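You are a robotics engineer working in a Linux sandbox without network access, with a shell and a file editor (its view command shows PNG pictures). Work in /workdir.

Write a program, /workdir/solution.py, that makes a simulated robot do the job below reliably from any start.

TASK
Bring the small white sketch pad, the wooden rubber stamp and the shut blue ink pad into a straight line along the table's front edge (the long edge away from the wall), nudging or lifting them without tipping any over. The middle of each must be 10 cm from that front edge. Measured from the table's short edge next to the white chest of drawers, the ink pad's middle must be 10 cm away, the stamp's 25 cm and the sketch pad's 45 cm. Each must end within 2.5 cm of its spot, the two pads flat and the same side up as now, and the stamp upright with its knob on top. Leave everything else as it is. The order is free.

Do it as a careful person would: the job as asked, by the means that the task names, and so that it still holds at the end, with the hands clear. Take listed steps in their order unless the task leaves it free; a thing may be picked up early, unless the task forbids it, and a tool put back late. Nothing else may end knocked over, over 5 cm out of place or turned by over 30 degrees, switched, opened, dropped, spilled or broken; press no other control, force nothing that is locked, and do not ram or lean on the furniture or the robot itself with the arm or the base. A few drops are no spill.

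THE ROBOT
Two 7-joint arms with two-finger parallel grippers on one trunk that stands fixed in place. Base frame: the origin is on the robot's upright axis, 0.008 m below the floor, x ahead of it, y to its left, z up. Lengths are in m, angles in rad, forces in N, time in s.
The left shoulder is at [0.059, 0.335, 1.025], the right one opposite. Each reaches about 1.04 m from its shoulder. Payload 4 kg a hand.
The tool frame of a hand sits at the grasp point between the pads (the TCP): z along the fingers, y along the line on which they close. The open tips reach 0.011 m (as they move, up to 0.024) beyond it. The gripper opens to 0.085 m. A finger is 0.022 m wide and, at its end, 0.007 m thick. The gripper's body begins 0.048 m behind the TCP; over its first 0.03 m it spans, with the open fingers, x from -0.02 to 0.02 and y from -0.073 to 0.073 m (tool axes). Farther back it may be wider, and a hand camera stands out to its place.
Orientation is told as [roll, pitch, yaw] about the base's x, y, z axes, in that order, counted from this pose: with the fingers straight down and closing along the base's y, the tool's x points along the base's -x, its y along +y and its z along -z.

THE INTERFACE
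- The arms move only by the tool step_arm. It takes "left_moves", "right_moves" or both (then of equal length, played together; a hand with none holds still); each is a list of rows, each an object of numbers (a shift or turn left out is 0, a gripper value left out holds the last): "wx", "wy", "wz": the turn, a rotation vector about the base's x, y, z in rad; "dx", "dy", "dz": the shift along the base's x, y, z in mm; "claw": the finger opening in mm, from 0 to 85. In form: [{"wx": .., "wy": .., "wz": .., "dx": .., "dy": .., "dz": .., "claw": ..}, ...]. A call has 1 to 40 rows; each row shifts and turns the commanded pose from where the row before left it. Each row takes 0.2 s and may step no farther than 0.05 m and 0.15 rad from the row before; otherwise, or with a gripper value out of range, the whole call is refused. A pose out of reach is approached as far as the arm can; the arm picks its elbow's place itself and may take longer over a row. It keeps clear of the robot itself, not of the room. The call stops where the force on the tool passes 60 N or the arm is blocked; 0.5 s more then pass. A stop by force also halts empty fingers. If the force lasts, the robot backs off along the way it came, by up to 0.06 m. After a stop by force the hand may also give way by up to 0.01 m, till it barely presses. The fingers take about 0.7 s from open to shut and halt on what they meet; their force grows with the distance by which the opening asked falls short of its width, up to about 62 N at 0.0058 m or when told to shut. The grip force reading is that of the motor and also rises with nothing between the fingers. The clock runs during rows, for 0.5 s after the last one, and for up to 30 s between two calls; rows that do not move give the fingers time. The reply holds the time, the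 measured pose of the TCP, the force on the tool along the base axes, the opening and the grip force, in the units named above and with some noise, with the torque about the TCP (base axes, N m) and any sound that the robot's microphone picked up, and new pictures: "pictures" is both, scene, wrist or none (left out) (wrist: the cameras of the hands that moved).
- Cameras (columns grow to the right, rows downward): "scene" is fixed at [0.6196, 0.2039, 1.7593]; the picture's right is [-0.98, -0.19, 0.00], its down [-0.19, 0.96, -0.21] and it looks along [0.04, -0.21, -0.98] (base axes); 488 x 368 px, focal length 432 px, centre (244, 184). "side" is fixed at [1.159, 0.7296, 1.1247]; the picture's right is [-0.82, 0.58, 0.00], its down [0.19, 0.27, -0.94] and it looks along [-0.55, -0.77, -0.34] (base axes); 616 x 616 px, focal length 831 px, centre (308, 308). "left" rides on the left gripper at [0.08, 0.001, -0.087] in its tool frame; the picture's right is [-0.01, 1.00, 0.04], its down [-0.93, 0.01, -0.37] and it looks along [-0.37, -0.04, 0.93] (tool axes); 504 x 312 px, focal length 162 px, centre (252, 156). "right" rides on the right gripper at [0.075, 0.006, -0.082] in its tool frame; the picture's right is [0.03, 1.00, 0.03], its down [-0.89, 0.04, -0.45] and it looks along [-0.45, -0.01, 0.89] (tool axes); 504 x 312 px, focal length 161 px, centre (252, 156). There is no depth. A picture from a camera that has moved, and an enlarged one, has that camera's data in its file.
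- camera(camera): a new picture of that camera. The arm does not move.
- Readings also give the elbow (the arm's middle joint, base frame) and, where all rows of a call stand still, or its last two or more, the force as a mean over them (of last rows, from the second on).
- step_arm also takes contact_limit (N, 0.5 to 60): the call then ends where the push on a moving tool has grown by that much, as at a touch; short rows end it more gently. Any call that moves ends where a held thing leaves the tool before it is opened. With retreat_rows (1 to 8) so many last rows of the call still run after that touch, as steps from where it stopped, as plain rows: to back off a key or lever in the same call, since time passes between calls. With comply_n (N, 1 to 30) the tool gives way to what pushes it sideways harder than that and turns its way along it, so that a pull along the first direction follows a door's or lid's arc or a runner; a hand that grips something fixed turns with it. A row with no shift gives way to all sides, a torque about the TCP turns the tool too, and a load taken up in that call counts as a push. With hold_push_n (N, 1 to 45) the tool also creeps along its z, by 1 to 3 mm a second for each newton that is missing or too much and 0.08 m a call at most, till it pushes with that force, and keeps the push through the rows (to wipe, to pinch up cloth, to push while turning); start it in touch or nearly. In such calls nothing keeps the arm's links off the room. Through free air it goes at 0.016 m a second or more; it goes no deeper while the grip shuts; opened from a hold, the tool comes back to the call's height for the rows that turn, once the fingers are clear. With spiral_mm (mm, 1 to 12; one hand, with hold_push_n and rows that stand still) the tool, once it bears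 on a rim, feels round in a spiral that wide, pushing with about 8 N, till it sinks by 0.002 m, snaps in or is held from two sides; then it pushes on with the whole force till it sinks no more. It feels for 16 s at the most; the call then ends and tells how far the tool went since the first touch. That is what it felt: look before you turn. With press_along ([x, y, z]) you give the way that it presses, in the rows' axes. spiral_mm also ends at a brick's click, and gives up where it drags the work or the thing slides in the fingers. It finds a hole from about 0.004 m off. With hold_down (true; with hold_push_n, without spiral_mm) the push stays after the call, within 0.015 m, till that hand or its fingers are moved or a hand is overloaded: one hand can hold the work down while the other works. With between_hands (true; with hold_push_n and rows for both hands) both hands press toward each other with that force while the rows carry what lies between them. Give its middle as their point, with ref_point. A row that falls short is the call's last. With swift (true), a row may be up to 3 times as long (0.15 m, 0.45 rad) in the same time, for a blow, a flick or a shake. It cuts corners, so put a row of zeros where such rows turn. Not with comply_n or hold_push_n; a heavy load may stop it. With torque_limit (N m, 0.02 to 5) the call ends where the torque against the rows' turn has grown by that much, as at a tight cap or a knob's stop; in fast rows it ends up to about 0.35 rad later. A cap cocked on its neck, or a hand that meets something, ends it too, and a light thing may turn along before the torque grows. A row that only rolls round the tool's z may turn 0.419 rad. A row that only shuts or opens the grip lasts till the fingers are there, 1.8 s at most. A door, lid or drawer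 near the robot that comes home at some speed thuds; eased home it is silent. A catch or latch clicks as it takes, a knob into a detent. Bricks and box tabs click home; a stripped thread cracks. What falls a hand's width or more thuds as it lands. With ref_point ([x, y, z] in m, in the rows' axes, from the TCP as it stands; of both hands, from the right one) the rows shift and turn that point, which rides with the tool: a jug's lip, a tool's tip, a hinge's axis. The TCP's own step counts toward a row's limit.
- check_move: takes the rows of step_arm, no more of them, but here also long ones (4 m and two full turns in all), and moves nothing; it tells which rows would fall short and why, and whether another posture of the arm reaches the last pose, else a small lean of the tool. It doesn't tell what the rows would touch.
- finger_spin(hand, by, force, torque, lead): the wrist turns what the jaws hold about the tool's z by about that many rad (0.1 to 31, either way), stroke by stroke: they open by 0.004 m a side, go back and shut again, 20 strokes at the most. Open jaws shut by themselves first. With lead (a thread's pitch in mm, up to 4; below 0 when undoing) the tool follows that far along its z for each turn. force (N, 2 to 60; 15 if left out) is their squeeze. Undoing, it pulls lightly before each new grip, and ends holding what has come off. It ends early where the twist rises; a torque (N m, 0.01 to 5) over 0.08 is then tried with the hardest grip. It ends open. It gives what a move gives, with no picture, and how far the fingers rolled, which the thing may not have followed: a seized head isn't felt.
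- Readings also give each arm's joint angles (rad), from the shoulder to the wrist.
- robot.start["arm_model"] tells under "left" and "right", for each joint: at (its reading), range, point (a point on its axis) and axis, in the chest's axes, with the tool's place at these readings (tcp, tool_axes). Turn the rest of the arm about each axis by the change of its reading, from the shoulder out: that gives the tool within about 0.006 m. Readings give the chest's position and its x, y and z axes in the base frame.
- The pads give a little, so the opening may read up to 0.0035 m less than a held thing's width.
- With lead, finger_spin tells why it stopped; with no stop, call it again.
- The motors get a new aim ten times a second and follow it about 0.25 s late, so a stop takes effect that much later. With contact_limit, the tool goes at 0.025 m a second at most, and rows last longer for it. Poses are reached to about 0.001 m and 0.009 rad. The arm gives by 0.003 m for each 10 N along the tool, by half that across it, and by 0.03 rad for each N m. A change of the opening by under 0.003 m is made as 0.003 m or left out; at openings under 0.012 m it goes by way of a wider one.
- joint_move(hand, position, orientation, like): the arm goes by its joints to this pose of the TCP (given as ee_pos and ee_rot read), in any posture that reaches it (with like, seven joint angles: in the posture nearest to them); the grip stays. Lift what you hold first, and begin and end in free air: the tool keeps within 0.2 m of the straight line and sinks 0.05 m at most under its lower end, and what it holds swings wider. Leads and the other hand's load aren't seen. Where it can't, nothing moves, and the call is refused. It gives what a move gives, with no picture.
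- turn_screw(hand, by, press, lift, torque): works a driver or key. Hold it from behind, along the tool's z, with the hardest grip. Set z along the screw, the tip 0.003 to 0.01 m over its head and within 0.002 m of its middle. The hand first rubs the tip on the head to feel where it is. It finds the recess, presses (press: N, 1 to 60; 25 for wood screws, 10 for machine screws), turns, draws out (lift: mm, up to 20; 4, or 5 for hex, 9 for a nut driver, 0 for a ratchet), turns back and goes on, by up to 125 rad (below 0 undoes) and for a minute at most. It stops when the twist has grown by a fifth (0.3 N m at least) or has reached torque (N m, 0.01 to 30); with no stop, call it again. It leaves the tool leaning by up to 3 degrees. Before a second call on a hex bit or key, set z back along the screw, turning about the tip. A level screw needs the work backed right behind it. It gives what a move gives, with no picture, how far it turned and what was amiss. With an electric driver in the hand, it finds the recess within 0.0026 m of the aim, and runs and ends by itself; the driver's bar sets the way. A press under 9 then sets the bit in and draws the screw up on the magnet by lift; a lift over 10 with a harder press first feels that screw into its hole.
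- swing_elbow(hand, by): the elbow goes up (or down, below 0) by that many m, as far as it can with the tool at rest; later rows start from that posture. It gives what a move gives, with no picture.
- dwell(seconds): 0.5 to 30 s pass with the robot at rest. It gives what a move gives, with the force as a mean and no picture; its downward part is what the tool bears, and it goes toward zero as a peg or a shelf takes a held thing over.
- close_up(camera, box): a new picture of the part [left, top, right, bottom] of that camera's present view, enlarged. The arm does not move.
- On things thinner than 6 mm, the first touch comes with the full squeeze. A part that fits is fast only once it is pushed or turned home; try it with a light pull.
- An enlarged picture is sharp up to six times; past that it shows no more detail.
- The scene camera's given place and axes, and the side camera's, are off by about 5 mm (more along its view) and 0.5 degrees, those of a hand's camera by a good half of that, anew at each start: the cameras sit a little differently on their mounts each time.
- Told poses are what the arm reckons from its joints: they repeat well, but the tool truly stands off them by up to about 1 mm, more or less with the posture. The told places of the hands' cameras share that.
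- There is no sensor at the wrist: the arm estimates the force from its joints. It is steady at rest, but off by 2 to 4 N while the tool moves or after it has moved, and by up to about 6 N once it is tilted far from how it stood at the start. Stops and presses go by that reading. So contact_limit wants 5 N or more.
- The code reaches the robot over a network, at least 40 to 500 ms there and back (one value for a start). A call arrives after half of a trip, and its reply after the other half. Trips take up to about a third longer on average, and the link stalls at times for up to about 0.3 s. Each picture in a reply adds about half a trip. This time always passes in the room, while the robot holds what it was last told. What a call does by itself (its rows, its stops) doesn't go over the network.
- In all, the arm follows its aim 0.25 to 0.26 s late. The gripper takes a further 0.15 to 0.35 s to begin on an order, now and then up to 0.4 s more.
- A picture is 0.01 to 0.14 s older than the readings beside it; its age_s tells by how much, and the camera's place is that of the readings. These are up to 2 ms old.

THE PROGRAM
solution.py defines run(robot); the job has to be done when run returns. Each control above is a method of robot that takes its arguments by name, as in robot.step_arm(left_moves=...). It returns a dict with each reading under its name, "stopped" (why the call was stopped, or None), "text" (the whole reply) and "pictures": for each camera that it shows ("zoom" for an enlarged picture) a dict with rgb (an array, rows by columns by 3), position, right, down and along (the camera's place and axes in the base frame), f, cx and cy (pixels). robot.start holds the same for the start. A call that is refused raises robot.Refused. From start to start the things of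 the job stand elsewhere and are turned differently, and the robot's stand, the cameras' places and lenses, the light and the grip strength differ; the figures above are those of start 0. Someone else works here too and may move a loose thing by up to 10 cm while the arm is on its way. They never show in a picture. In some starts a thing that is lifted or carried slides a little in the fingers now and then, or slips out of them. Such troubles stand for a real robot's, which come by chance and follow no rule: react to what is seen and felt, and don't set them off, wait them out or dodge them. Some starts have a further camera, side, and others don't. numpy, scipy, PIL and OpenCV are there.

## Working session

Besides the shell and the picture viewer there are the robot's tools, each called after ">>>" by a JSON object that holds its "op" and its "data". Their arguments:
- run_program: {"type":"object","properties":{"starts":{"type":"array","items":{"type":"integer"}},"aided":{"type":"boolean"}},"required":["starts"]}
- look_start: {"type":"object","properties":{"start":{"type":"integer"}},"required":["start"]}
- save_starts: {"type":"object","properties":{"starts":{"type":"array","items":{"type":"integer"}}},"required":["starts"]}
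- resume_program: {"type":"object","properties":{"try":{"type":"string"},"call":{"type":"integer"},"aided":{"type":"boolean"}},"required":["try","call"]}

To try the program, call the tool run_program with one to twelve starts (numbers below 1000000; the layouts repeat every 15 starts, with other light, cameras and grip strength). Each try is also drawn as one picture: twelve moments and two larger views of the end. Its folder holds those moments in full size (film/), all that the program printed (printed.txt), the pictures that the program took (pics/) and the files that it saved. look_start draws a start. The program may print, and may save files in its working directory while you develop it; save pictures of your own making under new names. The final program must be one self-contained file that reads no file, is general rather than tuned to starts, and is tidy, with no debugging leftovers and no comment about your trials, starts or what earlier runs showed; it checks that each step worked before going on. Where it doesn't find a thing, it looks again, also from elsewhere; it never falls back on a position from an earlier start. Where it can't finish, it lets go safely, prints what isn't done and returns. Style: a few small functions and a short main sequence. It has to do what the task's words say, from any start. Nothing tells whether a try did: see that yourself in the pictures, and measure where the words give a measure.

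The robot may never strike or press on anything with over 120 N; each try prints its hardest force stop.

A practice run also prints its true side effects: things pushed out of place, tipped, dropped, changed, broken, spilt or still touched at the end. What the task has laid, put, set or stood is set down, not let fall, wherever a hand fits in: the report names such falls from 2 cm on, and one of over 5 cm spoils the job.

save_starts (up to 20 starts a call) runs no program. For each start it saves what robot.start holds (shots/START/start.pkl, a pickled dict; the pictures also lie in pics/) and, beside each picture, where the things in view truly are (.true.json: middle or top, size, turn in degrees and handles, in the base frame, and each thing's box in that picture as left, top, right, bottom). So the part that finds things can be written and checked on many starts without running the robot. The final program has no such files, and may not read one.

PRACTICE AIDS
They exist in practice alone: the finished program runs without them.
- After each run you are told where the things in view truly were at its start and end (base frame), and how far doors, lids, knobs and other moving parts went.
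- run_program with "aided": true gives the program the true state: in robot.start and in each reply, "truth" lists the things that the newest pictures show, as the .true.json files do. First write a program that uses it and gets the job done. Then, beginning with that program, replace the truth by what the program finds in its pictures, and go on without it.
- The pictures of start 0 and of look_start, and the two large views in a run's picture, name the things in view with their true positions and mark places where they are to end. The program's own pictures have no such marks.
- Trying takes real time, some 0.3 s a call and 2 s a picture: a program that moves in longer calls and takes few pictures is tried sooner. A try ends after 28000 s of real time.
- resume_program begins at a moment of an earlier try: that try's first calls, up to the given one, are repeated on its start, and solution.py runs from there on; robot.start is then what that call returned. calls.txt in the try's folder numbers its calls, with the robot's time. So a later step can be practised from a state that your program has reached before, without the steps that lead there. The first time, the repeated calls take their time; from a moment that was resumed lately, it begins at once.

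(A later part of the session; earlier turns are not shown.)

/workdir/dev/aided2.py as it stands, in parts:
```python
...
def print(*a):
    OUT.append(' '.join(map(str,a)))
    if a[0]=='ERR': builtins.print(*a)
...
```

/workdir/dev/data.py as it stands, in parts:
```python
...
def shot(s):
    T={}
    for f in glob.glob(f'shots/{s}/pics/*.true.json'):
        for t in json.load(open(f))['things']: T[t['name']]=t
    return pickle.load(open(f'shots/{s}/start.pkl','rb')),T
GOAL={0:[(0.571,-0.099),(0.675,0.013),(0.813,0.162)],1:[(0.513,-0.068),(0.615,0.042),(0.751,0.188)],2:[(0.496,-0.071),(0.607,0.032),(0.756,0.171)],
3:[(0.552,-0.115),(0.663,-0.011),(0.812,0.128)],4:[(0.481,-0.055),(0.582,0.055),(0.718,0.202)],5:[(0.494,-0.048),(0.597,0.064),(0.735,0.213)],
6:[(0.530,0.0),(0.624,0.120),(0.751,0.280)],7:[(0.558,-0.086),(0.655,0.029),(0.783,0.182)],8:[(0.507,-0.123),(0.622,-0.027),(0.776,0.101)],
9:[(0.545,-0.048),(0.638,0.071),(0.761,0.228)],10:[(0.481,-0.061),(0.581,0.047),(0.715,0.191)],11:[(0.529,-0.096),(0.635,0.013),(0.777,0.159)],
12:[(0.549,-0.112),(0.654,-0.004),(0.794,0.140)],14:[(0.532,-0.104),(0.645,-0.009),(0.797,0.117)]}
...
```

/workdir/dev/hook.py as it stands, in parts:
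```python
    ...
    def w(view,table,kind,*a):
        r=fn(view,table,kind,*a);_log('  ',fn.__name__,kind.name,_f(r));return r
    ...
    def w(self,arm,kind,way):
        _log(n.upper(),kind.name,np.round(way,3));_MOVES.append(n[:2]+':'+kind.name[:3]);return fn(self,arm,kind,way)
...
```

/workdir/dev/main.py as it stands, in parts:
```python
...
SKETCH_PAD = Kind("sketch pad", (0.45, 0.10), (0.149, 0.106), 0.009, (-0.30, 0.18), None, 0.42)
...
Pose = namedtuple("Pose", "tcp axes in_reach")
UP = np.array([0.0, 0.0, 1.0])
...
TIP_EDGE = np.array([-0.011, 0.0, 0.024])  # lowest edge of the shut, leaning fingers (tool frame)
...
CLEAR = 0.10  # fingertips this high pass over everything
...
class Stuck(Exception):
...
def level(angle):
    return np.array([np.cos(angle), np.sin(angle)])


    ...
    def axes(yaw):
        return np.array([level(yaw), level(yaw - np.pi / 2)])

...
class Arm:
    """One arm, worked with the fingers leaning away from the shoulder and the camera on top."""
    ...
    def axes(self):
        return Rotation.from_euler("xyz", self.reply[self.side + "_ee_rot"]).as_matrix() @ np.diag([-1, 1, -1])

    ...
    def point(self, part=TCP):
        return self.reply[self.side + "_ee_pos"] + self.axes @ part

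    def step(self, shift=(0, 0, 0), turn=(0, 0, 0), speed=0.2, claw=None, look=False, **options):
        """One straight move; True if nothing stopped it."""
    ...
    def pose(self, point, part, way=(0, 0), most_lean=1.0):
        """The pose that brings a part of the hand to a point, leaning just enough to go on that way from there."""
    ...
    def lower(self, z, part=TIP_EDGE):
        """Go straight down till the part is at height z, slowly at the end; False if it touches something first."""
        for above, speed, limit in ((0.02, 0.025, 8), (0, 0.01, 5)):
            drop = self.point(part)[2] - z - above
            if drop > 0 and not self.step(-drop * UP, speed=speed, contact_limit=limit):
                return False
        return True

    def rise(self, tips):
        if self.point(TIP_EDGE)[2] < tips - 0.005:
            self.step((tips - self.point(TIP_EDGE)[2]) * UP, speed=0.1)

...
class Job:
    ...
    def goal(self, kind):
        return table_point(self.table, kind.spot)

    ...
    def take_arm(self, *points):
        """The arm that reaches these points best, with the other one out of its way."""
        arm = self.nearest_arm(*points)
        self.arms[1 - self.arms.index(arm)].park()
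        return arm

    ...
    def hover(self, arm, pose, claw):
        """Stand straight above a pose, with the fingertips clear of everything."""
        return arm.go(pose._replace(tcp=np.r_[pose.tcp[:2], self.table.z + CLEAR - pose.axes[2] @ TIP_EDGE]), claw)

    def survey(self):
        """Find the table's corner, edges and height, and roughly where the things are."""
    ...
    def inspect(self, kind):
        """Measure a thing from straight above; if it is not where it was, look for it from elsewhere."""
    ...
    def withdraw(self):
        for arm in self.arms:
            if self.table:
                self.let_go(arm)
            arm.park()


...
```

>>> {"op": "run_program", "data": {"starts": [75,76,78,81,82,84,85,89]}}

```text
start 75: the program ran to its end; ended at 302 s after 114 calls; force stops 0; side effects: none; picture: runs/012_start75/film.png
truly, at the start (base frame, m): sketch pad middle [0.936, 0.199, 0.775], turned -108.0 degrees; table front strip top [1.038, 0.369, 0.771], turned -133.0 degrees; rubber stamp middle [0.788, -0.074, 0.81], turned -163.0 degrees; ink pad middle [0.655, -0.205, 0.778], turned -103.0 degrees; ink pad lid middle [0.655, -0.205, 0.786], turned to -0.0 degrees (shut 0.0, open 178.0)
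truly, at the end (base frame, m): sketch pad middle [0.804, 0.155, 0.775], turned -136.0 degrees; table front strip top [1.038, 0.369, 0.771], turned -133.0 degrees; rubber stamp middle [0.67, 0.011, 0.81], turned -162.0 degrees; ink pad middle [0.567, -0.097, 0.778], turned -98.0 degrees; ink pad lid middle [0.567, -0.097, 0.786], turned to -0.0 degrees (shut 0.0, open 178.0)
truly, parts that move: ink pad lid turns from 0 (shut) to 178 (open) degrees: -0 at the start, -0 to -0 on the way, -0 at the end; notebook cover turns from 0 (shut) to 182 (open) degrees: 181.6 at the start, 181.6 to 181.6 on the way, 181.6 at the end
sl:skex1 sl:inkx1 ca:rubx1 |[[66, 21], [6, 15], [36, 20]]|x1 nu:inkx2 ca:rubx1 sl:skex1

start 76: the program ran to its end; ended at 239 s after 90 calls; force stops 0; side effects: none; picture: runs/012_start76/film.png
truly, at the start (base frame, m): sketch pad middle [0.806, 0.15, 0.755], turned -108.0 degrees; table front strip top [0.973, 0.392, 0.75], turned -133.0 degrees; rubber stamp middle [0.688, -0.014, 0.789], turned -163.0 degrees; ink pad middle [0.559, -0.16, 0.757], turned -103.0 degrees; ink pad lid middle [0.559, -0.16, 0.764], turned to -0.0 degrees (shut 0.0, open 178.0); ruler middle [0.825, -0.308, 0.752], turned -16.0 degrees; graphite pencil middle [0.826, -0.152, 0.754], turned -49.0 degrees
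truly, at the end (base frame, m): sketch pad middle [0.759, 0.189, 0.755], turned -102.0 degrees; rubber stamp middle [0.619, 0.041, 0.789], turned -163.0 degrees; ink pad middle [0.512, -0.069, 0.757], turned -102.0 degrees; ink pad lid middle [0.512, -0.069, 0.764], turned to -0.0 degrees (shut 0.0, open 178.0)
truly, parts that move: ink pad lid turns from 0 (shut) to 178 (open) degrees: -0 at the start, -0 to -0 on the way, -0 at the end
sl:skex1 sl:inkx1 ca:rubx1 |[[44, 8], [11, 13], [18, 24]]|x1 nu:skex1 nu:inkx1 ca:rubx1

start 78: the program ran to its end; ended at 791 s after 315 calls; force stops 0; side effects: pen red was pushed out of place; picture: runs/012_start78/film.png
truly, at the start (base frame, m): sketch pad middle [0.919, 0.134, 0.757], turned -112.0 degrees; table front strip top [1.052, 0.318, 0.753], turned -137.0 degrees; rubber stamp middle [0.761, -0.044, 0.792], turned -167.0 degrees; ink pad middle [0.626, -0.167, 0.759], turned -107.0 degrees; ink pad lid middle [0.626, -0.167, 0.768], turned to -0.0 degrees (shut 0.0, open 178.0)
truly, at the end (base frame, m): sketch pad middle [0.809, 0.128, 0.757], turned -108.0 degrees; table front strip top [1.052, 0.318, 0.753], turned -137.0 degrees; rubber stamp middle [0.665, -0.009, 0.792], turned -162.0 degrees; ink pad middle [0.551, -0.122, 0.759], turned -109.0 degrees; ink pad lid middle [0.551, -0.122, 0.768], turned to -0.0 degrees (shut 0.0, open 178.0)
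truly, parts that move: ink pad lid turns from 0 (shut) to 178 (open) degrees: -0 at the start, -0 to -0 on the way, -0 at the end; notebook cover turns from 0 (shut) to 182 (open) degrees: 181.6 at the start, 181.6 to 181.6 on the way, 181.6 at the end
sl:skex1 sl:inkx1 ca:rubx1 |[[62, 20], [6, 12], [38, 24]]|x1 nu:skex32 nu:inkx2 ca:rubx1

start 81: the program ran to its end; ended at 444 s after 176 calls; force stops 0; side effects: none; picture: runs/012_start81/film.png
truly, at the start (base frame, m): sketch pad middle [0.885, 0.316, 0.77], turned -103.0 degrees; table front strip top [0.96, 0.503, 0.766], turned -128.0 degrees; rubber stamp middle [0.747, 0.048, 0.806], turned -158.0 degrees; ink pad middle [0.647, -0.054, 0.772], turned -98.0 degrees; ink pad lid middle [0.647, -0.054, 0.78], turned to -0.0 degrees (shut 0.0, open 178.0); graphite pencil middle [0.854, -0.061, 0.769], turned -44.0 degrees; ruler middle [0.847, -0.222, 0.767], turned -23.0 degrees
truly, at the end (base frame, m): sketch pad middle [0.752, 0.274, 0.77], turned -99.0 degrees; table front strip top [0.96, 0.503, 0.766], turned -128.0 degrees; rubber stamp middle [0.623, 0.115, 0.806], turned -156.0 degrees; ink pad middle [0.52, -0.008, 0.772], turned -96.0 degrees; ink pad lid middle [0.52, -0.008, 0.78], turned to -0.0 degrees (shut 0.0, open 178.0)
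truly, parts that move: ink pad lid turns from 0 (shut) to 178 (open) degrees: -0 at the start, -0 to -0 on the way, -0 at the end; notebook cover turns from 0 (shut) to 182 (open) degrees: 181.6 at the start, 181.6 to 181.6 on the way, 181.6 at the end
sl:skex1 sl:inkx1 ca:rubx2 |[[64, 21], [8, 14], [35, 28]]|x1 nu:skex5 nu:inkx7 ca:rubx1

start 82: the program ran to its end; ended at 495 s after 197 calls; force stops 0; side effects: none; picture: runs/012_start82/film.png
truly, at the start (base frame, m): sketch pad middle [0.883, 0.184, 0.756], turned -105.0 degrees; table front strip top [0.996, 0.396, 0.751], turned -130.0 degrees; rubber stamp middle [0.786, 0.005, 0.79], turned -160.0 degrees; ink pad middle [0.7, -0.115, 0.758], turned -100.0 degrees; ink pad lid middle [0.7, -0.115, 0.765], turned to -0.0 degrees (shut 0.0, open 178.0); graphite pencil middle [0.875, -0.155, 0.755], turned -46.0 degrees
truly, at the end (base frame, m): sketch pad middle [0.786, 0.199, 0.756], turned -98.0 degrees; table front strip top [0.996, 0.396, 0.751], turned -130.0 degrees; rubber stamp middle [0.656, 0.03, 0.79], turned -159.0 degrees; ink pad middle [0.563, -0.079, 0.758], turned -103.0 degrees; ink pad lid middle [0.563, -0.079, 0.765], turned to -0.0 degrees (shut 0.0, open 178.0)
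truly, parts that move: ink pad lid turns from 0 (shut) to 178 (open) degrees: -0 at the start, -0 to -0 on the way, -0 at the end; notebook cover turns from 0 (shut) to 182 (open) degrees: 181.6 at the start, 181.6 to 181.6 on the way, 181.6 at the end
sl:skex1 sl:inkx1 ca:rubx1 |[[61, 20], [9, 18], [38, 16]]|x1 nu:skex15 nu:inkx2 ca:rubx1

start 84: the program ran to its end; ended at 407 s after 140 calls; force stops 0; side effects: none; picture: runs/012_start84/film.png
truly, at the start (base frame, m): sketch pad middle [0.885, 0.277, 0.757], turned -103.0 degrees; table front strip top [0.965, 0.449, 0.753], turned -128.0 degrees; rubber stamp middle [0.762, 0.024, 0.792], turned -158.0 degrees; ink pad middle [0.683, -0.071, 0.759], turned -98.0 degrees; ink pad lid middle [0.683, -0.071, 0.767], turned to -0.0 degrees (shut 0.0, open 178.0); ruler middle [0.81, -0.292, 0.754], turned -25.0 degrees; graphite pencil middle [0.864, -0.105, 0.757], turned -44.0 degrees
truly, at the end (base frame, m): sketch pad middle [0.761, 0.23, 0.757], turned -98.0 degrees; table front strip top [0.965, 0.449, 0.753], turned -128.0 degrees; rubber stamp middle [0.64, 0.074, 0.792], turned -158.0 degrees; ink pad middle [0.551, -0.042, 0.759], turned -95.0 degrees; ink pad lid middle [0.551, -0.042, 0.767], turned to -0.0 degrees (shut 0.0, open 178.0)
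truly, parts that move: ink pad lid turns from 0 (shut) to 178 (open) degrees: -0 at the start, -0 to -0 on the way, -0 at the end; notebook cover turns from 0 (shut) to 182 (open) degrees: 181.6 at the start, 181.6 to 181.6 on the way, 181.6 at the end
sl:skex1 sl:inkx1 ca:rubx1 |[[66, 20], [8, 22], [36, 27]]|x1 nu:skex5 nu:inkx4 ca:rubx1

start 85: the program ran to its end; ended at 407 s after 160 calls; force stops 0; side effects: none; picture: runs/012_start85/film.png
truly, at the start (base frame, m): sketch pad middle [0.864, 0.254, 0.743], turned -108.0 degrees; table front strip top [0.934, 0.39, 0.738], turned -133.0 degrees; rubber stamp middle [0.679, 0.006, 0.777], turned -163.0 degrees; ink pad middle [0.607, -0.096, 0.745], turned -103.0 degrees; ink pad lid middle [0.607, -0.096, 0.752], turned to -0.0 degrees (shut 0.0, open 178.0); graphite pencil middle [0.788, -0.145, 0.742], turned -49.0 degrees; ruler middle [0.793, -0.345, 0.74], turned -25.0 degrees
truly, at the end (base frame, m): sketch pad middle [0.72, 0.202, 0.743], turned -103.0 degrees; table front strip top [0.934, 0.39, 0.738], turned -133.0 degrees; rubber stamp middle [0.59, 0.053, 0.777], turned -164.0 degrees; ink pad middle [0.496, -0.064, 0.745], turned -102.0 degrees; ink pad lid middle [0.496, -0.064, 0.752], turned to -0.0 degrees (shut 0.0, open 178.0)
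truly, parts that move: ink pad lid turns from 0 (shut) to 178 (open) degrees: -0 at the start, -0 to -0 on the way, -0 at the end; notebook cover turns from 0 (shut) to 182 (open) degrees: 181.6 at the start, 181.6 to 181.6 on the way, 181.6 at the end
sl:skex1 nu:skex3 sl:inkx1 ca:rubx1 |[[58, 7], [15, 12], [21, 26]]|x1 nu:skex4 nu:inkx5 ca:rubx1

start 89: the program ran to its end; ended at 823 s after 314 calls; force stops 0; side effects: pen red was pushed out of place; picture: runs/012_start89/film.png
truly, at the start (base frame, m): sketch pad middle [0.948, 0.146, 0.745], turned -115.0 degrees; table front strip top [1.04, 0.286, 0.74], turned -140.0 degrees; rubber stamp middle [0.831, -0.031, 0.779], turned -170.0 degrees; ink pad middle [0.62, -0.191, 0.747], turned -110.0 degrees; ink pad lid middle [0.62, -0.191, 0.754], turned to -0.0 degrees (shut 0.0, open 178.0); graphite pencil middle [0.827, -0.226, 0.744], turned -56.0 degrees; ruler middle [0.778, -0.423, 0.742], turned -34.0 degrees
truly, at the end (base frame, m): sketch pad middle [0.919, 0.083, 0.745], turned -110.0 degrees; table front strip top [1.04, 0.286, 0.74], turned -140.0 degrees; rubber stamp middle [0.653, -0.01, 0.779], turned -172.0 degrees; ink pad middle [0.532, -0.11, 0.747], turned -104.0 degrees; ink pad lid middle [0.532, -0.11, 0.755], turned to -0.0 degrees (shut 0.0, open 178.0)
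truly, parts that move: ink pad lid turns from 0 (shut) to 178 (open) degrees: -0 at the start, -0 to -0 on the way, -0 at the end; notebook cover turns from 0 (shut) to 182 (open) degrees: 181.6 at the start, 181.6 to 181.6 on the way, 181.6 at the end
Not done: the sketch pad is not known to be on its spot.
sl:skex1 sl:inkx1 ca:rubx1 |[[66, 17], [15, 13], [34, 14]]|x1 nu:skex27 nu:inkx2 ca:rubx1 nu:skex4
```

```bash
cd /workdir && for s in 89 78 82; do echo == $s; awk '/FAKE set/{f=1} f{print}' runs/012_start$s/out.txt | grep -E "NUDGE sk|search sk" | awk '/search/{p=$0} /NUDGE/{print substr(p,22,40), substr($0,17)}' | head -34; done; awk '/FAKE set/{f=1} f{print}' runs/012_start89/out.txt | head -40 | cut -c1-120
```

```text
== 89
sc 0.75 at [1.009 0.198] yaw -25 size [1  [-0.014 -0.058]
sc 0.72 at [0.995 0.147] yaw -24 size [1  [-0.024 -0.055]
sc 0.73 at [0.97  0.085] yaw -23 size [1  [-0.025 -0.037]
sc 0.72 at [0.949 0.046] yaw -22 size [1  [0.006 0.029]
sc 0.80 at [0.956 0.069] yaw -22 size [1  [-0.016 -0.025]
sc 0.74 at [0.944 0.049] yaw -22 size [1  [0.006 0.029]
sc 0.77 at [0.951 0.071] yaw -21 size [1  [-0.009 -0.014]
sc 0.75 at [0.947 0.063] yaw -21 size [1  [0.003 0.016]
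sc 0.77 at [0.949 0.071] yaw -21 size [1  [-0.009 -0.014]
sc 0.78 at [0.948 0.069] yaw -21 size [1  [-0.009 -0.014]
sc 0.74 at [0.936 0.049] yaw -22 size [1  [0.006 0.029]
sc 0.76 at [0.939 0.063] yaw -22 size [1  [0.003 0.016]
sc 0.77 at [0.945 0.085] yaw -22 size [1  [-0.016 -0.025]
sc 0.76 at [0.934 0.064] yaw -22 size [1  [0.003 0.016]
sc 0.74 at [0.937 0.073] yaw -21 size [1  [-0.009 -0.014]
sc 0.78 at [0.932 0.064] yaw -22 size [1  [0.003 0.016]
sc 0.79 at [0.935 0.074] yaw -21 size [1  [-0.009 -0.014]
sc 0.74 at [0.93  0.065] yaw -21 size [1  [0.003 0.016]
sc 0.77 at [0.933 0.075] yaw -21 size [1  [-0.009 -0.014]
sc 0.75 at [0.927 0.066] yaw -21 size [1  [0.003 0.016]
sc 0.77 at [0.93  0.075] yaw -21 size [1  [-0.009 -0.014]
sc 0.77 at [0.925 0.068] yaw -21 size [1  [0.003 0.016]
sc 0.75 at [0.927 0.076] yaw -21 size [1  [-0.009 -0.014]
sc 0.75 at [0.923 0.068] yaw -21 size [1  [0.003 0.016]
sc 0.75 at [0.926 0.077] yaw -20 size [1  [-0.008 -0.014]
sc 0.71 at [0.922 0.067] yaw -20 size [1  [0.002 0.016]
sc 0.76 at [0.924 0.078] yaw -20 size [1  [-0.008 -0.014]
sc 0.75 at [0.92  0.068] yaw -20 size [1  [0.002 0.016]
sc 0.74 at [0.922 0.077] yaw -20 size [1  [0.002 0.016]
sc 0.78 at [0.926 0.093] yaw -20 size [1  [-0.016 -0.026]
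sc 0.77 at [0.915 0.072] yaw -20 size [1  [0.002 0.016]
== 78
sc 0.73 at [1.001 0.166] yaw -13 size [1  [-0.025 -0.055]
sc 0.75 at [0.98  0.118] yaw -13 size [1  [-0.018 -0.041]
sc 0.72 at [0.962 0.077] yaw -14 size [1  [0.001 0.03 ]
sc 0.76 at [0.963 0.088] yaw -14 size [1  [0.001 0.016]
sc 0.73 at [0.964 0.106] yaw -14 size [1  [-0.013 -0.027]
sc 0.78 at [0.958 0.091] yaw -14 size [1  [-0.007 -0.014]
sc 0.75 at [0.948 0.069] yaw -15 size [1  [0.002 0.03 ]
sc 0.76 at [0.949 0.086] yaw -15 size [1  [0.001 0.016]
sc 0.76 at [0.953 0.106] yaw -15 size [1  [-0.013 -0.027]
sc 0.76 at [0.946 0.09 ] yaw -15 size [1  [0.001 0.016]
sc 0.73 at [0.946 0.084] yaw -15 size [1  [0.001 0.016]
sc 0.76 at [0.95  0.103] yaw -15 size [1  [-0.013 -0.027]
sc 0.75 at [0.94 0.08] yaw -15 size [154  [0.002 0.03 ]
sc 0.77 at [0.943 0.104] yaw -15 size [1  [-0.013 -0.027]
sc 0.75 at [0.934 0.08 ] yaw -15 size [1  [0.002 0.03 ]
sc 0.77 at [0.936 0.104] yaw -15 size [1  [-0.013 -0.027]
sc 0.76 at [0.928 0.08 ] yaw -15 size [1  [0.002 0.03 ]
sc 0.76 at [0.931 0.104] yaw -15 size [1  [-0.007 -0.014]
sc 0.77 at [0.927 0.093] yaw -16 size [1  [-0.007 -0.014]
sc 0.75 at [0.921 0.082] yaw -16 size [1  [0.002 0.03 ]
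sc 0.77 at [0.924 0.095] yaw -16 size [1  [-0.007 -0.014]
sc 0.77 at [0.92  0.084] yaw -16 size [1  [0.001 0.016]
sc 0.77 at [0.921 0.094] yaw -16 size [1  [0.001 0.016]
sc 0.75 at [0.922 0.101] yaw -16 size [1  [-0.007 -0.014]
sc 0.75 at [0.918 0.09 ] yaw -16 size [1  [0.001 0.016]
sc 0.76 at [0.92  0.101] yaw -16 size [1  [-0.007 -0.014]
sc 0.77 at [0.918 0.098] yaw -16 size [1  [-0.007 -0.014]
sc 0.74 at [0.909 0.076] yaw -17 size [1  [0.003 0.03 ]
sc 0.76 at [0.912 0.092] yaw -17 size [1  [0.002 0.016]
sc 0.75 at [0.916 0.112] yaw -17 size [1  [-0.053  0.028]
sc 0.73 at [0.866 0.141] yaw -18 size [1  [-0.045  0.005]
sc 0.71 at [0.82  0.148] yaw -19 size [1  [-0.01  -0.021]
== 82
sc 0.73 at [0.962 0.243] yaw -3 size [15  [-0.015 -0.058]
sc 0.76 at [0.95  0.193] yaw -4 size [15  [-0.008 -0.029]
sc 0.75 at [0.945 0.166] yaw -4 size [15  [-0.002  0.016]
sc 0.76 at [0.945 0.171] yaw -4 size [15  [-0.002  0.016]
sc 0.75 at [0.945 0.187] yaw -4 size [15  [-0.008 -0.029]
sc 0.74 at [0.941 0.164] yaw -4 size [15  [-0.004  0.03 ]
sc 0.75 at [0.94  0.187] yaw -4 size [15  [-0.008 -0.029]
sc 0.74 at [0.936 0.164] yaw -5 size [15  [-0.002  0.016]
sc 0.75 at [0.936 0.173] yaw -5 size [15  [-0.004 -0.015]
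sc 0.74 at [0.937 0.174] yaw -5 size [15  [-0.004 -0.015]
sc 0.72 at [0.931 0.15 ] yaw -5 size [15  [-0.003  0.03 ]
sc 0.75 at [0.93  0.164] yaw -6 size [15  [-0.001  0.016]
sc 0.74 at [0.931 0.187] yaw -6 size [15  [-0.06  -0.005]
sc 0.79 at [0.876 0.175] yaw 0 size [152  [-0.059  0.012]
sc 0.72 at [0.819 0.195] yaw -8 size [15  [-0.03  -0.002]
FAKE set-up done
   t=151.0 l [186 116  -8] tip [0.8945 0.1555 0.877 ] lean 0.50 F [-0.6, 0.3, -0.6] w 0.0848 
   search sketch pad sc 0.76 at [1.009 0.199] yaw -25 size [149. 106.]
   t=154.2 l [10 57 -1] tip [0.9039 0.2132 0.8753] lean 0.50 F [-0.6, -0.1, 0.0] w 0.0848 
   search sketch pad sc 0.75 at [1.009 0.198] yaw -25 size [149. 106.]
NUDGE sketch pad [-0.014 -0.058]
   t=157.7 l [116  62 -38] tip [1.0298 0.2744 0.841 ] lean 0.92 F [-0.4, -2.0, -1.0] w 0.0 
   t=161.8 l [  0   0 -78] tip [1.0305 0.2738 0.7631] lean 0.92 F [0.3, -3.4, -2.1] w 0.0 
   t=164.7 l [  0   0 -20] tip [1.0302 0.2743 0.7417] lean 0.92 F [0.6, -0.9, -1.8] w 0.0 
   t=168.7 l [-18 -75   0] tip [1.0113 0.1994 0.7429] lean 0.92 F [0.4, -1.3, 0.4] w 0.0 
   t=169.6 l [2 8 0] tip [1.0134 0.2069 0.7427] lean 0.92 F [0.6, -1.4, 1.0] w 0.0 
   t=171.4 l [ 0  0 98] tip [1.0135 0.2071 0.8407] lean 0.92 F [0.2, -0.4, -1.2] w 0.0 
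   t=173.3 l [-108  -49   38] tip [0.8941 0.1574 0.8751] lean 0.50 F [-0.7, 1.4, 1.1] w 0.0848 
   search sketch pad sc 0.72 at [0.995 0.147] yaw -24 size [149. 106.]
NUDGE sketch pad [-0.024 -0.055]
   t=176.9 l [124  62 -38] tip [1.0293 0.2185 0.8408] lean 0.94 F [0.3, -2.5, -0.7] w 0.0 
   t=181.0 l [  0   0 -78] tip [1.0301 0.2182 0.7625] lean 0.94 F [1.1, -0.6, -0.7] w 0.0 
   t=183.7 l [  0   0 -20] tip [1.0298 0.2182 0.7422] lean 0.94 F [1.6, -1.7, -1.7] w 0.0 
   t=187.8 l [-35 -78   0] tip [0.9962 0.1403 0.7431] lean 0.94 F [1.1, -1.0, -0.5] w 0.0 
   t=188.8 l [3 7 0] tip [0.9997 0.1478 0.7418] lean 0.94 F [0.0, -2.0, 0.0] w 0.0 
   t=190.7 l [ 0  0 99] tip [0.9992 0.1477 0.8415] lean 0.94 F [1.3, -0.3, -2.4] w 0.0 
   t=192.6 l [-106  -42   38] tip [0.8829 0.1065 0.8764] lean 0.50 F [-0.6, 0.5, -1.1] w 0.0851 
   search sketch pad sc 0.73 at [0.97  0.085] yaw -23 size [147. 104.]
NUDGE sketch pad [-0.025 -0.037]
   t=196.6 l [123  45 -39] tip [1.0165 0.1496 0.8408] lean 0.94 F [0.0, -0.2, -1.3] w 0.0 
   t=200.7 l [  0   0 -78] tip [1.0166 0.1496 0.7614] lean 0.94 F [1.5, -0.2, -1.8] w 0.0 
   t=203.4 l [  0   0 -19] tip [1.0166 0.1491 0.7436] lean 0.94 F [0.4, 1.4, -0.9] w 0.0 
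   t=206.7 l [-36 -52   0] tip [0.9817 0.0975 0.743 ] lean 0.94 F [0.9, -0.4, -2.7] w 0.0 
   t=207.6 l [5 7 0] tip [0.986  0.104  0.7433] lean 0.94 F [0.0, -1.2, -1.7] w 0.0 
   t=209.3 l [ 0  0 97] tip [0.986  0.1046 0.8405] lean 0.94 F [1.7, -1.1, -1.5] w 0.0 
   t=211.3 l [-104  -37   39] tip [0.8715 0.0686 0.8763] lean 0.50 F [-1.5, 1.8, -1.5] w 0.0851 
   search sketch pad sc 0.72 at [0.949 0.046] yaw -22 size [147. 106.]
NUDGE sketch pad [0.006 0.029]
   t=214.8 l [ 56 -98 -37] tip [ 0.9342 -0.0328  0.8395] lean 0.80 F [-1.1, 1.2, -2.7] w 0.0 
   t=218.8 l [  0   0 -77] tip [ 0.9344 -0.0318  0.7634] lean 0.80 F [0.5, -1.0, -0.7] w 0.0 
   t=221.8 l [  0   0 -21] tip [ 0.9346 -0.0324  0.7429] lean 0.80 F [0.1, -0.5, -0.7] w 0.0 
   t=224.5 l [ 8 45  0] tip [0.9431 0.0134 0.7431] lean 0.80 F [1.7, 0.6, -1.0] w 0.0 
   t=225.4 l [-1 -8  0] tip [0.9413 0.0051 0.7429] lean 0.80 F [0.8, -1.1, 0.3] w 0.0 
   t=227.2 l [ 0  0 98] tip [0.9411 0.0052 0.8402] lean 0.80 F [-1.0, -2.2, 0.2] w 0.0 
   t=228.9 l [-55  86  38] tip [0.8783 0.0931 0.8768] lean 0.50 F [0.3, -1.0, -1.8] w 0.0851 
```

View /workdir/runs/012_start89/film.png

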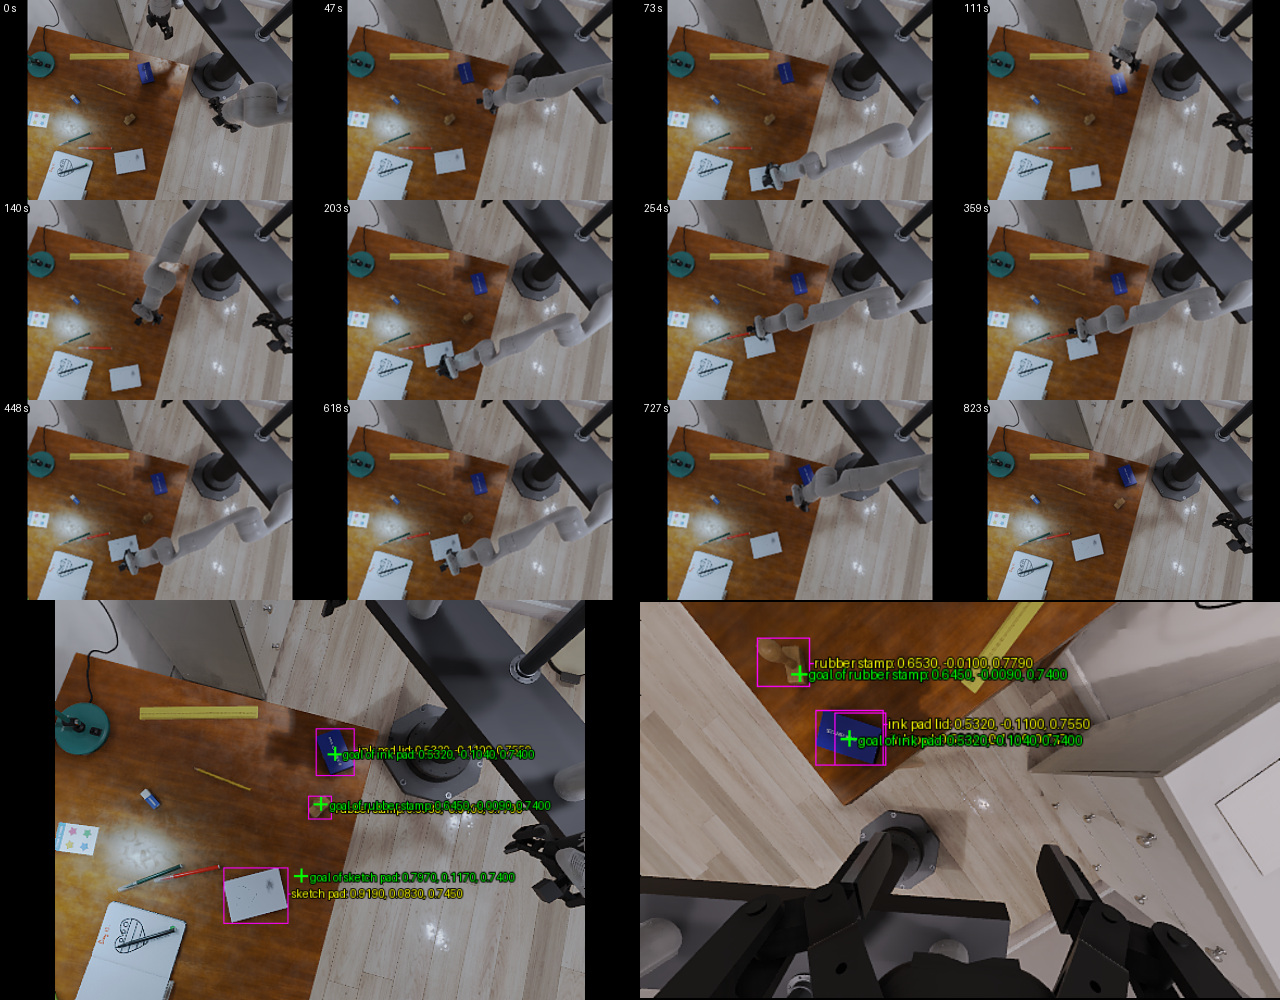

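```bash
cd /workdir && cat runs/005_start4/printed.txt | head -20; cat > dev/exp.py <<'EOF'

def run(robot):
    job=Job(robot);job.survey();k=SKETCH_PAD;job.inspect(k);out=[]
    for i,(lean,press,claw,speed) in enumerate([(0.3,5,0,.04),(0.3,12,0,.04),(0.7,5,0,.04),(0.7,10,0,.04),(0.95,8,0,.04),(0.5,10,50,.04),(0.5,10,0,.01)]):
        t=job.things[k];arm=job.take_arm(t.at);top=job.table.z+k.top
        way=job.goal(k)-t.at;way=0.02*way/norm(way)*(1 if norm(way)>0.05 else -1)
        p=arm.pose(np.r_[t.at,top],TIP_EDGE,way);lean=max(lean,np.arccos(-p.axes[2,2]))
        away=t.at-arm.shoulder[:2];axes=Rotation.from_euler("xyz",[np.pi,-lean,np.arctan2(away[1],away[0])]).as_matrix()
        job.hover(arm,Pose(np.r_[t.at,top]-axes@TIP_EDGE,axes,True),claw)
        f0=np.array(arm.reply[arm.side+'_force'])
        arm.lower(top-0.016);arm.step(-press/1000*UP,speed=0.015);arm.step()
        f1=np.array(arm.reply[arm.side+'_force'])-f0;a=arm.point()
        arm.step(np.r_[way,0],speed=speed);f2=np.array(arm.reply[arm.side+'_force'])-f0;d=norm(arm.point()-a)
        arm.rise(job.table.z+CLEAR);job.inspect(k)
        out.append(f"l{lean:.2f} p{press} c{claw} v{speed}: N {f1[2]:.0f}->{f2[2]:.0f} T {norm(f2[:2]):.0f} hand {1000*d:.0f} pad {1000*norm(job.things[k].at-t.at):.0f}")
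    print('\n'.join(out));job.withdraw()
EOF
cat dev/main.py dev/exp.py > solution.py
```

```text
rest 70.5 [0.7235, 0.1288, 0.782] [1.5, 0.9, -0.4] [([0.72, 0.131, 0.751], -108.0)] 
press 71.7 [0.7236, 0.1287, 0.7819] [0.5, 1.4, 2.5] [([0.72, 0.131, 0.751], -108.0)] 
rest 73.0 [0.7236, 0.1287, 0.7819] [0.5, 1.4, 2.5] [([0.72, 0.131, 0.751], -108.0)] 
slide 74.8 [0.7243, 0.1481, 0.7818] [1.7, -1.9, 1.8] [([0.72, 0.131, 0.751], -108.0)] 
press 76.0 [0.7242, 0.1482, 0.7818] [1.3, -2.0, 4.2] [([0.72, 0.131, 0.751], -108.0)] 
rest 77.3 [0.7242, 0.1482, 0.7818] [1.2, -2.0, 4.3] [([0.72, 0.131, 0.751], -108.0)] 
slide 79.0 [0.7249, 0.1345, 0.7817] [0.7, 5.6, 4.8] [([0.72, 0.131, 0.751], -108.0)] 
press 80.2 [0.725, 0.1344, 0.7817] [-0.7, 5.5, 7.4] [([0.72, 0.131, 0.751], -108.0)] 
rest 81.5 [0.725, 0.1344, 0.7817] [-0.8, 5.5, 7.5] [([0.72, 0.131, 0.751], -108.0)] 
slide 83.2 [0.7253, 0.1449, 0.7817] [1.5, -5.4, 5.7] [([0.72, 0.131, 0.751], -108.0)] 
press 84.4 [0.7253, 0.1449, 0.7817] [0.2, -5.4, 8.3] [([0.72, 0.131, 0.751], -108.0)] 
rest 85.8 [0.7253, 0.1449, 0.7817] [0.2, -5.3, 8.3] [([0.72, 0.131, 0.751], -108.0)] 
slide 87.5 [0.7265, 0.1373, 0.7816] [0.8, 7.7, 9.8] [([0.72, 0.131, 0.751], -108.0)] 
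up 88.8 [0.7237, 0.1301, 0.7816] [1.6, 2.3, 0.3] [([0.72, 0.131, 0.751], -108.0)] 
hold 90.5 [0.7236, 0.1292, 0.7816] [-4.3, 4.0, 12.3] [([0.72, 0.131, 0.751], -108.0)] 
hold slide 93.1 [0.7261, 0.1582, 0.7818] [-0.7, -9.8, 12.2] [([0.72, 0.131, 0.751], -108.0)] 
rest 94.5 [0.7261, 0.1586, 0.7817] [-0.5, -9.6, 11.8] [([0.72, 0.131, 0.751], -108.0)] 
```

>>> {"op": "run_program", "data": {"starts": [32,35,43,60,64,72]}}

```text
start 32: the program ran to its end; ended at 163 s after 69 calls; force stops 0; side effects: none; picture: runs/013_start32/film.png
truly, at the start (base frame, m): sketch pad middle [0.794, 0.092, 0.776], turned -112.0 degrees; table front strip top [0.996, 0.36, 0.772], turned -137.0 degrees; rubber stamp middle [0.683, -0.1, 0.811], turned -167.0 degrees; ink pad middle [0.572, -0.176, 0.778], turned -107.0 degrees; ink pad lid middle [0.572, -0.176, 0.786], turned to -0.0 degrees (shut 0.0, open 178.0); ruler middle [0.782, -0.333, 0.773], turned -66.0 degrees; graphite pencil middle [0.806, -0.18, 0.775], turned -53.0 degrees
truly, at the end (base frame, m): sketch pad middle [0.791, 0.106, 0.776], turned -120.0 degrees; rubber stamp middle [0.683, -0.1, 0.811], turned -167.0 degrees; ink pad middle [0.572, -0.176, 0.778], turned -107.0 degrees; ink pad lid middle [0.572, -0.176, 0.786], turned to -0.0 degrees (shut 0.0, open 178.0); ruler middle [0.782, -0.333, 0.773], turned -66.0 degrees
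truly, parts that move: ink pad lid turns from 0 (shut) to 178 (open) degrees: -0 at the start, -0 to -0 on the way, -0 at the end
l0.30 p5 c0 v0.04: N 7->5 T 4 hand 17 pad 0
l0.30 p12 c0 v0.04: N 15->9 T 7 hand 15 pad 14
l0.70 p5 c0 v0.04: N 7->4 T 4 hand 17 pad 0
l0.70 p10 c0 v0.04: N 10->7 T 7 hand 14 pad 0
l0.95 p8 c0 v0.04: N 10->7 T 5 hand 15 pad 0
l0.50 p10 c50 v0.04: N 12->8 T 6 hand 15 pad 0
l0.50 p10 c0 v0.01: N 11->7 T 4 hand 14 pad 0

start 35: the program ran to its end; ended at 160 s after 69 calls; force stops 0; side effects: none; picture: runs/013_start35/film.png
truly, at the start (base frame, m): sketch pad middle [0.77, 0.156, 0.766], turned -107.0 degrees; table front strip top [0.957, 0.423, 0.762], turned -132.0 degrees; rubber stamp middle [0.714, 0.012, 0.801], turned -162.0 degrees; ink pad middle [0.547, -0.156, 0.769], turned -102.0 degrees; ink pad lid middle [0.547, -0.156, 0.777], turned to -0.0 degrees (shut 0.0, open 178.0); graphite pencil middle [0.813, -0.131, 0.765], turned -48.0 degrees; ruler middle [0.822, -0.328, 0.763], turned -72.0 degrees
truly, at the end (base frame, m): sketch pad middle [0.77, 0.157, 0.766], turned -107.0 degrees; rubber stamp middle [0.714, 0.012, 0.801], turned -162.0 degrees; ink pad middle [0.547, -0.156, 0.769], turned -102.0 degrees; ink pad lid middle [0.547, -0.156, 0.777], turned to -0.0 degrees (shut 0.0, open 178.0)
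truly, parts that move: ink pad lid turns from 0 (shut) to 178 (open) degrees: -0 at the start, -0 to -0 on the way, -0 at the end
l0.30 p5 c0 v0.04: N 8->6 T 4 hand 17 pad 0
l0.30 p12 c0 v0.04: N 14->9 T 7 hand 12 pad 1
l0.70 p5 c0 v0.04: N 7->5 T 4 hand 16 pad 1
l0.70 p10 c0 v0.04: N 12->8 T 7 hand 14 pad 0
l0.95 p8 c0 v0.04: N 10->6 T 6 hand 14 pad 1
l0.50 p10 c50 v0.04: N 13->9 T 6 hand 14 pad 1
l0.50 p10 c0 v0.01: N 14->9 T 8 hand 13 pad 0

start 43: the program ran to its end; ended at 171 s after 69 calls; force stops 0; side effects: none; picture: runs/013_start43/film.png
truly, at the start (base frame, m): sketch pad middle [0.83, 0.097, 0.763], turned -108.0 degrees; table front strip top [0.995, 0.389, 0.758], turned -133.0 degrees; rubber stamp middle [0.728, -0.035, 0.797], turned -163.0 degrees; ink pad middle [0.653, -0.122, 0.765], turned -103.0 degrees; ink pad lid middle [0.653, -0.122, 0.773], turned to -0.0 degrees (shut 0.0, open 178.0); ruler middle [0.798, -0.307, 0.76], turned -20.0 degrees; graphite pencil middle [0.845, -0.154, 0.762], turned -49.0 degrees
truly, at the end (base frame, m): sketch pad middle [0.826, 0.108, 0.763], turned -108.0 degrees; table front strip top [0.995, 0.389, 0.758], turned -133.0 degrees; rubber stamp middle [0.728, -0.035, 0.797], turned -163.0 degrees; ink pad middle [0.653, -0.122, 0.765], turned -103.0 degrees; ink pad lid middle [0.653, -0.122, 0.773], turned to -0.0 degrees (shut 0.0, open 178.0)
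truly, parts that move: ink pad lid turns from 0 (shut) to 178 (open) degrees: -0 at the start, -0 to -0 on the way, -0 at the end
l0.32 p5 c0 v0.04: N 8->5 T 3 hand 17 pad 0
l0.32 p12 c0 v0.04: N 12->9 T 7 hand 13 pad 1
l0.70 p5 c0 v0.04: N 6->6 T 4 hand 17 pad 0
l0.70 p10 c0 v0.04: N 12->10 T 3 hand 15 pad 11
l0.95 p8 c0 v0.04: N 10->6 T 4 hand 15 pad 0
l0.50 p10 c50 v0.04: N 11->8 T 4 hand 15 pad 0
l0.50 p10 c0 v0.01: N 12->9 T 7 hand 14 pad 0

start 60: the program ran to its end; ended at 184 s after 69 calls; force stops 0; side effects: none; picture: runs/013_start60/film.png
truly, at the start (base frame, m): sketch pad middle [0.936, 0.199, 0.775], turned -108.0 degrees; table front strip top [1.038, 0.369, 0.771], turned -133.0 degrees; rubber stamp middle [0.788, -0.074, 0.81], turned -163.0 degrees; ink pad middle [0.655, -0.205, 0.778], turned -103.0 degrees; ink pad lid middle [0.655, -0.205, 0.786], turned to -0.0 degrees (shut 0.0, open 178.0); graphite pencil middle [0.89, -0.185, 0.774], turned -49.0 degrees
truly, at the end (base frame, m): sketch pad middle [0.936, 0.199, 0.775], turned -108.0 degrees; rubber stamp middle [0.788, -0.074, 0.81], turned -163.0 degrees; ink pad middle [0.655, -0.205, 0.778], turned -103.0 degrees; ink pad lid middle [0.655, -0.205, 0.786], turned to -0.0 degrees (shut 0.0, open 178.0)
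truly, parts that move: ink pad lid turns from 0 (shut) to 178 (open) degrees: -0 at the start, -0 to -0 on the way, -0 at the end; notebook cover turns from 0 (shut) to 182 (open) degrees: 181.6 at the start, 181.6 to 181.6 on the way, 181.6 at the end
l0.58 p5 c0 v0.04: N 4->3 T 2 hand 18 pad 1
l0.58 p12 c0 v0.04: N 9->8 T 4 hand 18 pad 0
l0.70 p5 c0 v0.04: N 4->2 T 2 hand 19 pad 1
l0.70 p10 c0 v0.04: N 9->8 T 3 hand 18 pad 0
l0.95 p8 c0 v0.04: N 8->7 T 3 hand 18 pad 0
l0.58 p10 c50 v0.04: N 10->8 T 4 hand 16 pad 1
l0.58 p10 c0 v0.01: N 8->7 T 4 hand 18 pad 1

start 64: the program ran to its end; ended at 173 s after 68 calls; force stops 0; side effects: none; picture: runs/013_start64/film.png
truly, at the start (base frame, m): sketch pad middle [0.72, 0.131, 0.751], turned -108.0 degrees; table front strip top [0.939, 0.407, 0.747], turned -133.0 degrees; rubber stamp middle [0.635, -0.039, 0.786], turned -163.0 degrees; ink pad middle [0.531, -0.156, 0.753], turned -103.0 degrees; ink pad lid middle [0.531, -0.156, 0.761], turned to -0.0 degrees (shut 0.0, open 178.0); ruler middle [0.744, -0.28, 0.748], turned -73.0 degrees; graphite pencil middle [0.795, -0.138, 0.75], turned -49.0 degrees
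truly, at the end (base frame, m): sketch pad middle [0.72, 0.131, 0.751], turned -108.0 degrees; rubber stamp middle [0.635, -0.039, 0.786], turned -163.0 degrees; ink pad middle [0.531, -0.156, 0.753], turned -103.0 degrees; ink pad lid middle [0.531, -0.156, 0.761], turned to -0.0 degrees (shut 0.0, open 178.0); ruler middle [0.744, -0.28, 0.748], turned -73.0 degrees
truly, parts that move: ink pad lid turns from 0 (shut) to 178 (open) degrees: -0 at the start, -0 to -0 on the way, -0 at the end
l0.30 p5 c0 v0.04: N 7->6 T 4 hand 16 pad 0
l0.30 p12 c0 v0.04: N 14->12 T 6 hand 11 pad 0
l0.70 p5 c0 v0.04: N 7->6 T 3 hand 16 pad 1
l0.70 p10 c0 v0.04: N 13->11 T 6 hand 12 pad 1
l0.95 p8 c0 v0.04: N 13->8 T 6 hand 15 pad 0
l0.50 p10 c50 v0.04: N 15->12 T 5 hand 13 pad 1
l0.50 p10 c0 v0.01: N 14->11 T 6 hand 12 pad 1

start 72: the program ran to its end; ended at 185 s after 69 calls; force stops 0; side effects: none; picture: runs/013_start72/film.png
truly, at the start (base frame, m): sketch pad middle [0.799, 0.067, 0.746], turned -109.0 degrees; table front strip top [1.022, 0.335, 0.742], turned -134.0 degrees; rubber stamp middle [0.747, -0.091, 0.78], turned -164.0 degrees; ink pad middle [0.621, -0.2, 0.748], turned -104.0 degrees; ink pad lid middle [0.621, -0.2, 0.756], turned to -0.0 degrees (shut 0.0, open 178.0); graphite pencil middle [0.86, -0.205, 0.745], turned -50.0 degrees; ruler middle [0.826, -0.365, 0.743], turned -52.0 degrees
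truly, at the end (base frame, m): sketch pad middle [0.799, 0.068, 0.746], turned -109.0 degrees; rubber stamp middle [0.747, -0.091, 0.78], turned -164.0 degrees; ink pad middle [0.621, -0.2, 0.748], turned -104.0 degrees; ink pad lid middle [0.621, -0.2, 0.756], turned to -0.0 degrees (shut 0.0, open 178.0)
truly, parts that move: ink pad lid turns from 0 (shut) to 178 (open) degrees: -0 at the start, -0 to -0 on the way, -0 at the end
l0.30 p5 c0 v0.04: N 7->4 T 2 hand 17 pad 0
l0.30 p12 c0 v0.04: N 12->9 T 6 hand 12 pad 1
l0.70 p5 c0 v0.04: N 6->6 T 4 hand 16 pad 1
l0.70 p10 c0 v0.04: N 10->7 T 4 hand 12 pad 0
l0.95 p8 c0 v0.04: N 10->8 T 4 hand 14 pad 0
l0.50 p10 c50 v0.04: N 11->9 T 3 hand 16 pad 1
l0.50 p10 c0 v0.01: N 12->10 T 5 hand 14 pad 1
```

```bash
cd /workdir && python3 - <<'EOF'
import sys;sys.path.insert(0,'dev')
from main import *
from data import shot,GOAL
import types
GOAL[13]=[(0.533,-0.068),(0.635,0.041),(0.772,0.187)]
for s in range(15):
    st,T=shot(s);a=Arm(types.SimpleNamespace(start=st),'left')
    t=T.get('sketch pad') or shot(s+15)[1]['sketch pad'];c=np.array(t['middle']);yaw=np.radians(t['yaw']+90)
    rim=c[:2]+level(yaw)*max(t['size'])/2;z=c[2]-0.0045
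    def reach(lean):
        ax=Rotation.from_euler('xyz',[np.pi,-lean,0]).as_matrix();w=ax@(a.wrist-TIP_EDGE)
        return np.sqrt(a.span**2-(z+0.002+w[2]-a.shoulder[2])**2)-w[0]
    aw=c[:2]-a.shoulder[:2];g=np.array(GOAL[s][2])-c[:2]
    pen=T.get('pen red');pe=''
    if pen:
        ends=[np.array(pen['middle'][:2])+k*max(pen['size'])/2*level(np.radians(pen['yaw'])+(0 if pen['size'][0]>pen['size'][1] else np.pi/2)) for k in(1,-1)]
        pe=[np.round(1000*np.array([level(yaw),level(yaw+np.pi/2)])@(e-c[:2])) for e in ends]
    print(s,f"rim {norm(rim-a.shoulder[:2]):.3f} reach",[round(float(reach(l)),3) for l in(1.0,1.1,1.2)],f"rel yaw {np.degrees(yaw-np.arctan2(aw[1],aw[0])):.0f} goal in pad frame",np.round(1000*np.array([level(yaw),level(yaw+np.pi/2)])@g),pe)
print(a.span,a.wrist,a.shoulder)
EOF
```

```text
Traceback (most recent call last):
  File "<stdin>", line 8, in <module>
KeyError: 'middle'
```

```bash
cd /workdir && cat > dev/reach.py <<'EOF'
import sys;sys.path.insert(0,'dev')
from main import *
from data import shot,GOAL
import types
GOAL[13]=[(0.533,-0.068),(0.635,0.041),(0.772,0.187)]
print(shot(0)[1]['sketch pad'],shot(0)[1].keys())
mid=lambda t:next(np.array(t[k]) for k in('middle','centre','center','position','top') if k in t)
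for s in range(15):
    st,T=shot(s);a=Arm(types.SimpleNamespace(start=st),'left')
    t=T.get('sketch pad') or shot(s+15)[1]['sketch pad'];c=mid(t);yaw=np.radians(t['yaw']+90)
    rim=c[:2]+level(yaw)*max(t['size'])/2;z=c[2]-0.0045
    def reach(lean):
        ax=Rotation.from_euler('xyz',[np.pi,-lean,0]).as_matrix();w=ax@(a.wrist-TIP_EDGE)
        return np.sqrt(a.span**2-(z+0.002+w[2]-a.shoulder[2])**2)-w[0]
    aw=c[:2]-a.shoulder[:2];g=np.array(GOAL[s][2])-c[:2]
    pen=T.get('pen red');pe=''
    if pen:
        ends=[mid(pen)[:2]+k*max(pen['size'])/2*level(np.radians(pen['yaw'])+(0 if pen['size'][0]>pen['size'][1] else np.pi/2)) for k in(1,-1)]
        pe=[np.round(1000*np.array([level(yaw),level(yaw+np.pi/2)])@(e-c[:2])) for e in ends]
    print(s,f"rim {norm(rim-a.shoulder[:2]):.3f} reach",[round(float(reach(l)),3) for l in(1.0,1.1,1.2)],f"rel yaw {np.degrees(yaw-np.arctan2(aw[1],aw[0])):.0f} goal in pad frame",np.round(1000*np.array([level(yaw),level(yaw+np.pi/2)])@g),pe)
print(a.span,a.wrist,a.shoulder)
EOF
python3 dev/reach.py
```

```text
{'name': 'sketch pad', 'centre': [0.936, 0.199, 0.775], 'size': [0.107, 0.151, 0.009], 'yaw': -108.0, 'tilt': 0, 'foot_top_z': [0.771, 0.78], 'box': [232, 263, 284, 301]} dict_keys(['sketch pad', 'table front strip', 'rubber stamp', 'ink pad', 'ink pad lid'])
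0 rim 0.962 reach [0.992, 1.007, 1.017] rel yaw -9 goal in pad frame [-106.  -73.] 
1 rim 0.843 reach [0.99, 1.004, 1.013] rel yaw -4 goal in pad frame [-64.  19.] 
2 rim 0.849 reach [0.992, 1.007, 1.017] rel yaw -4 goal in pad frame [-65.  59.] 
3 rim 0.959 reach [0.99, 1.004, 1.014] rel yaw -9 goal in pad frame [-97. -46.] 
4 rim 0.765 reach [0.99, 1.003, 1.012] rel yaw -1 goal in pad frame [-24.  67.] 
5 rim 0.808 reach [0.991, 1.005, 1.015] rel yaw -3 goal in pad frame [-50.  44.] 
6 rim 0.896 reach [0.992, 1.006, 1.016] rel yaw -12 goal in pad frame [-122.  -65.] 
7 rim 0.913 reach [0.99, 1.004, 1.013] rel yaw -5 goal in pad frame [-96. -28.] 
8 rim 0.891 reach [0.989, 1.003, 1.012] rel yaw -5 goal in pad frame [-66.  26.] 
9 rim 0.903 reach [0.99, 1.004, 1.014] rel yaw -9 goal in pad frame [-110.  -76.] 
10 rim 0.882 reach [0.989, 1.002, 1.011] rel yaw -12 goal in pad frame [-122. -106.] 
11 rim 0.850 reach [0.992, 1.006, 1.017] rel yaw 1 goal in pad frame [-39.  81.] 
12 rim 0.861 reach [0.989, 1.002, 1.011] rel yaw 1 goal in pad frame [-28.  66.] 
13 rim 0.881 reach [0.991, 1.005, 1.015] rel yaw -1 goal in pad frame [-83.  68.] 
14 rim 0.981 reach [0.989, 1.002, 1.011] rel yaw -13 goal in pad frame [-125.  -90.] 
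0.7202250979535633 [ 0.          0.         -0.30950103] [0.0585 0.3352 1.0249]
```

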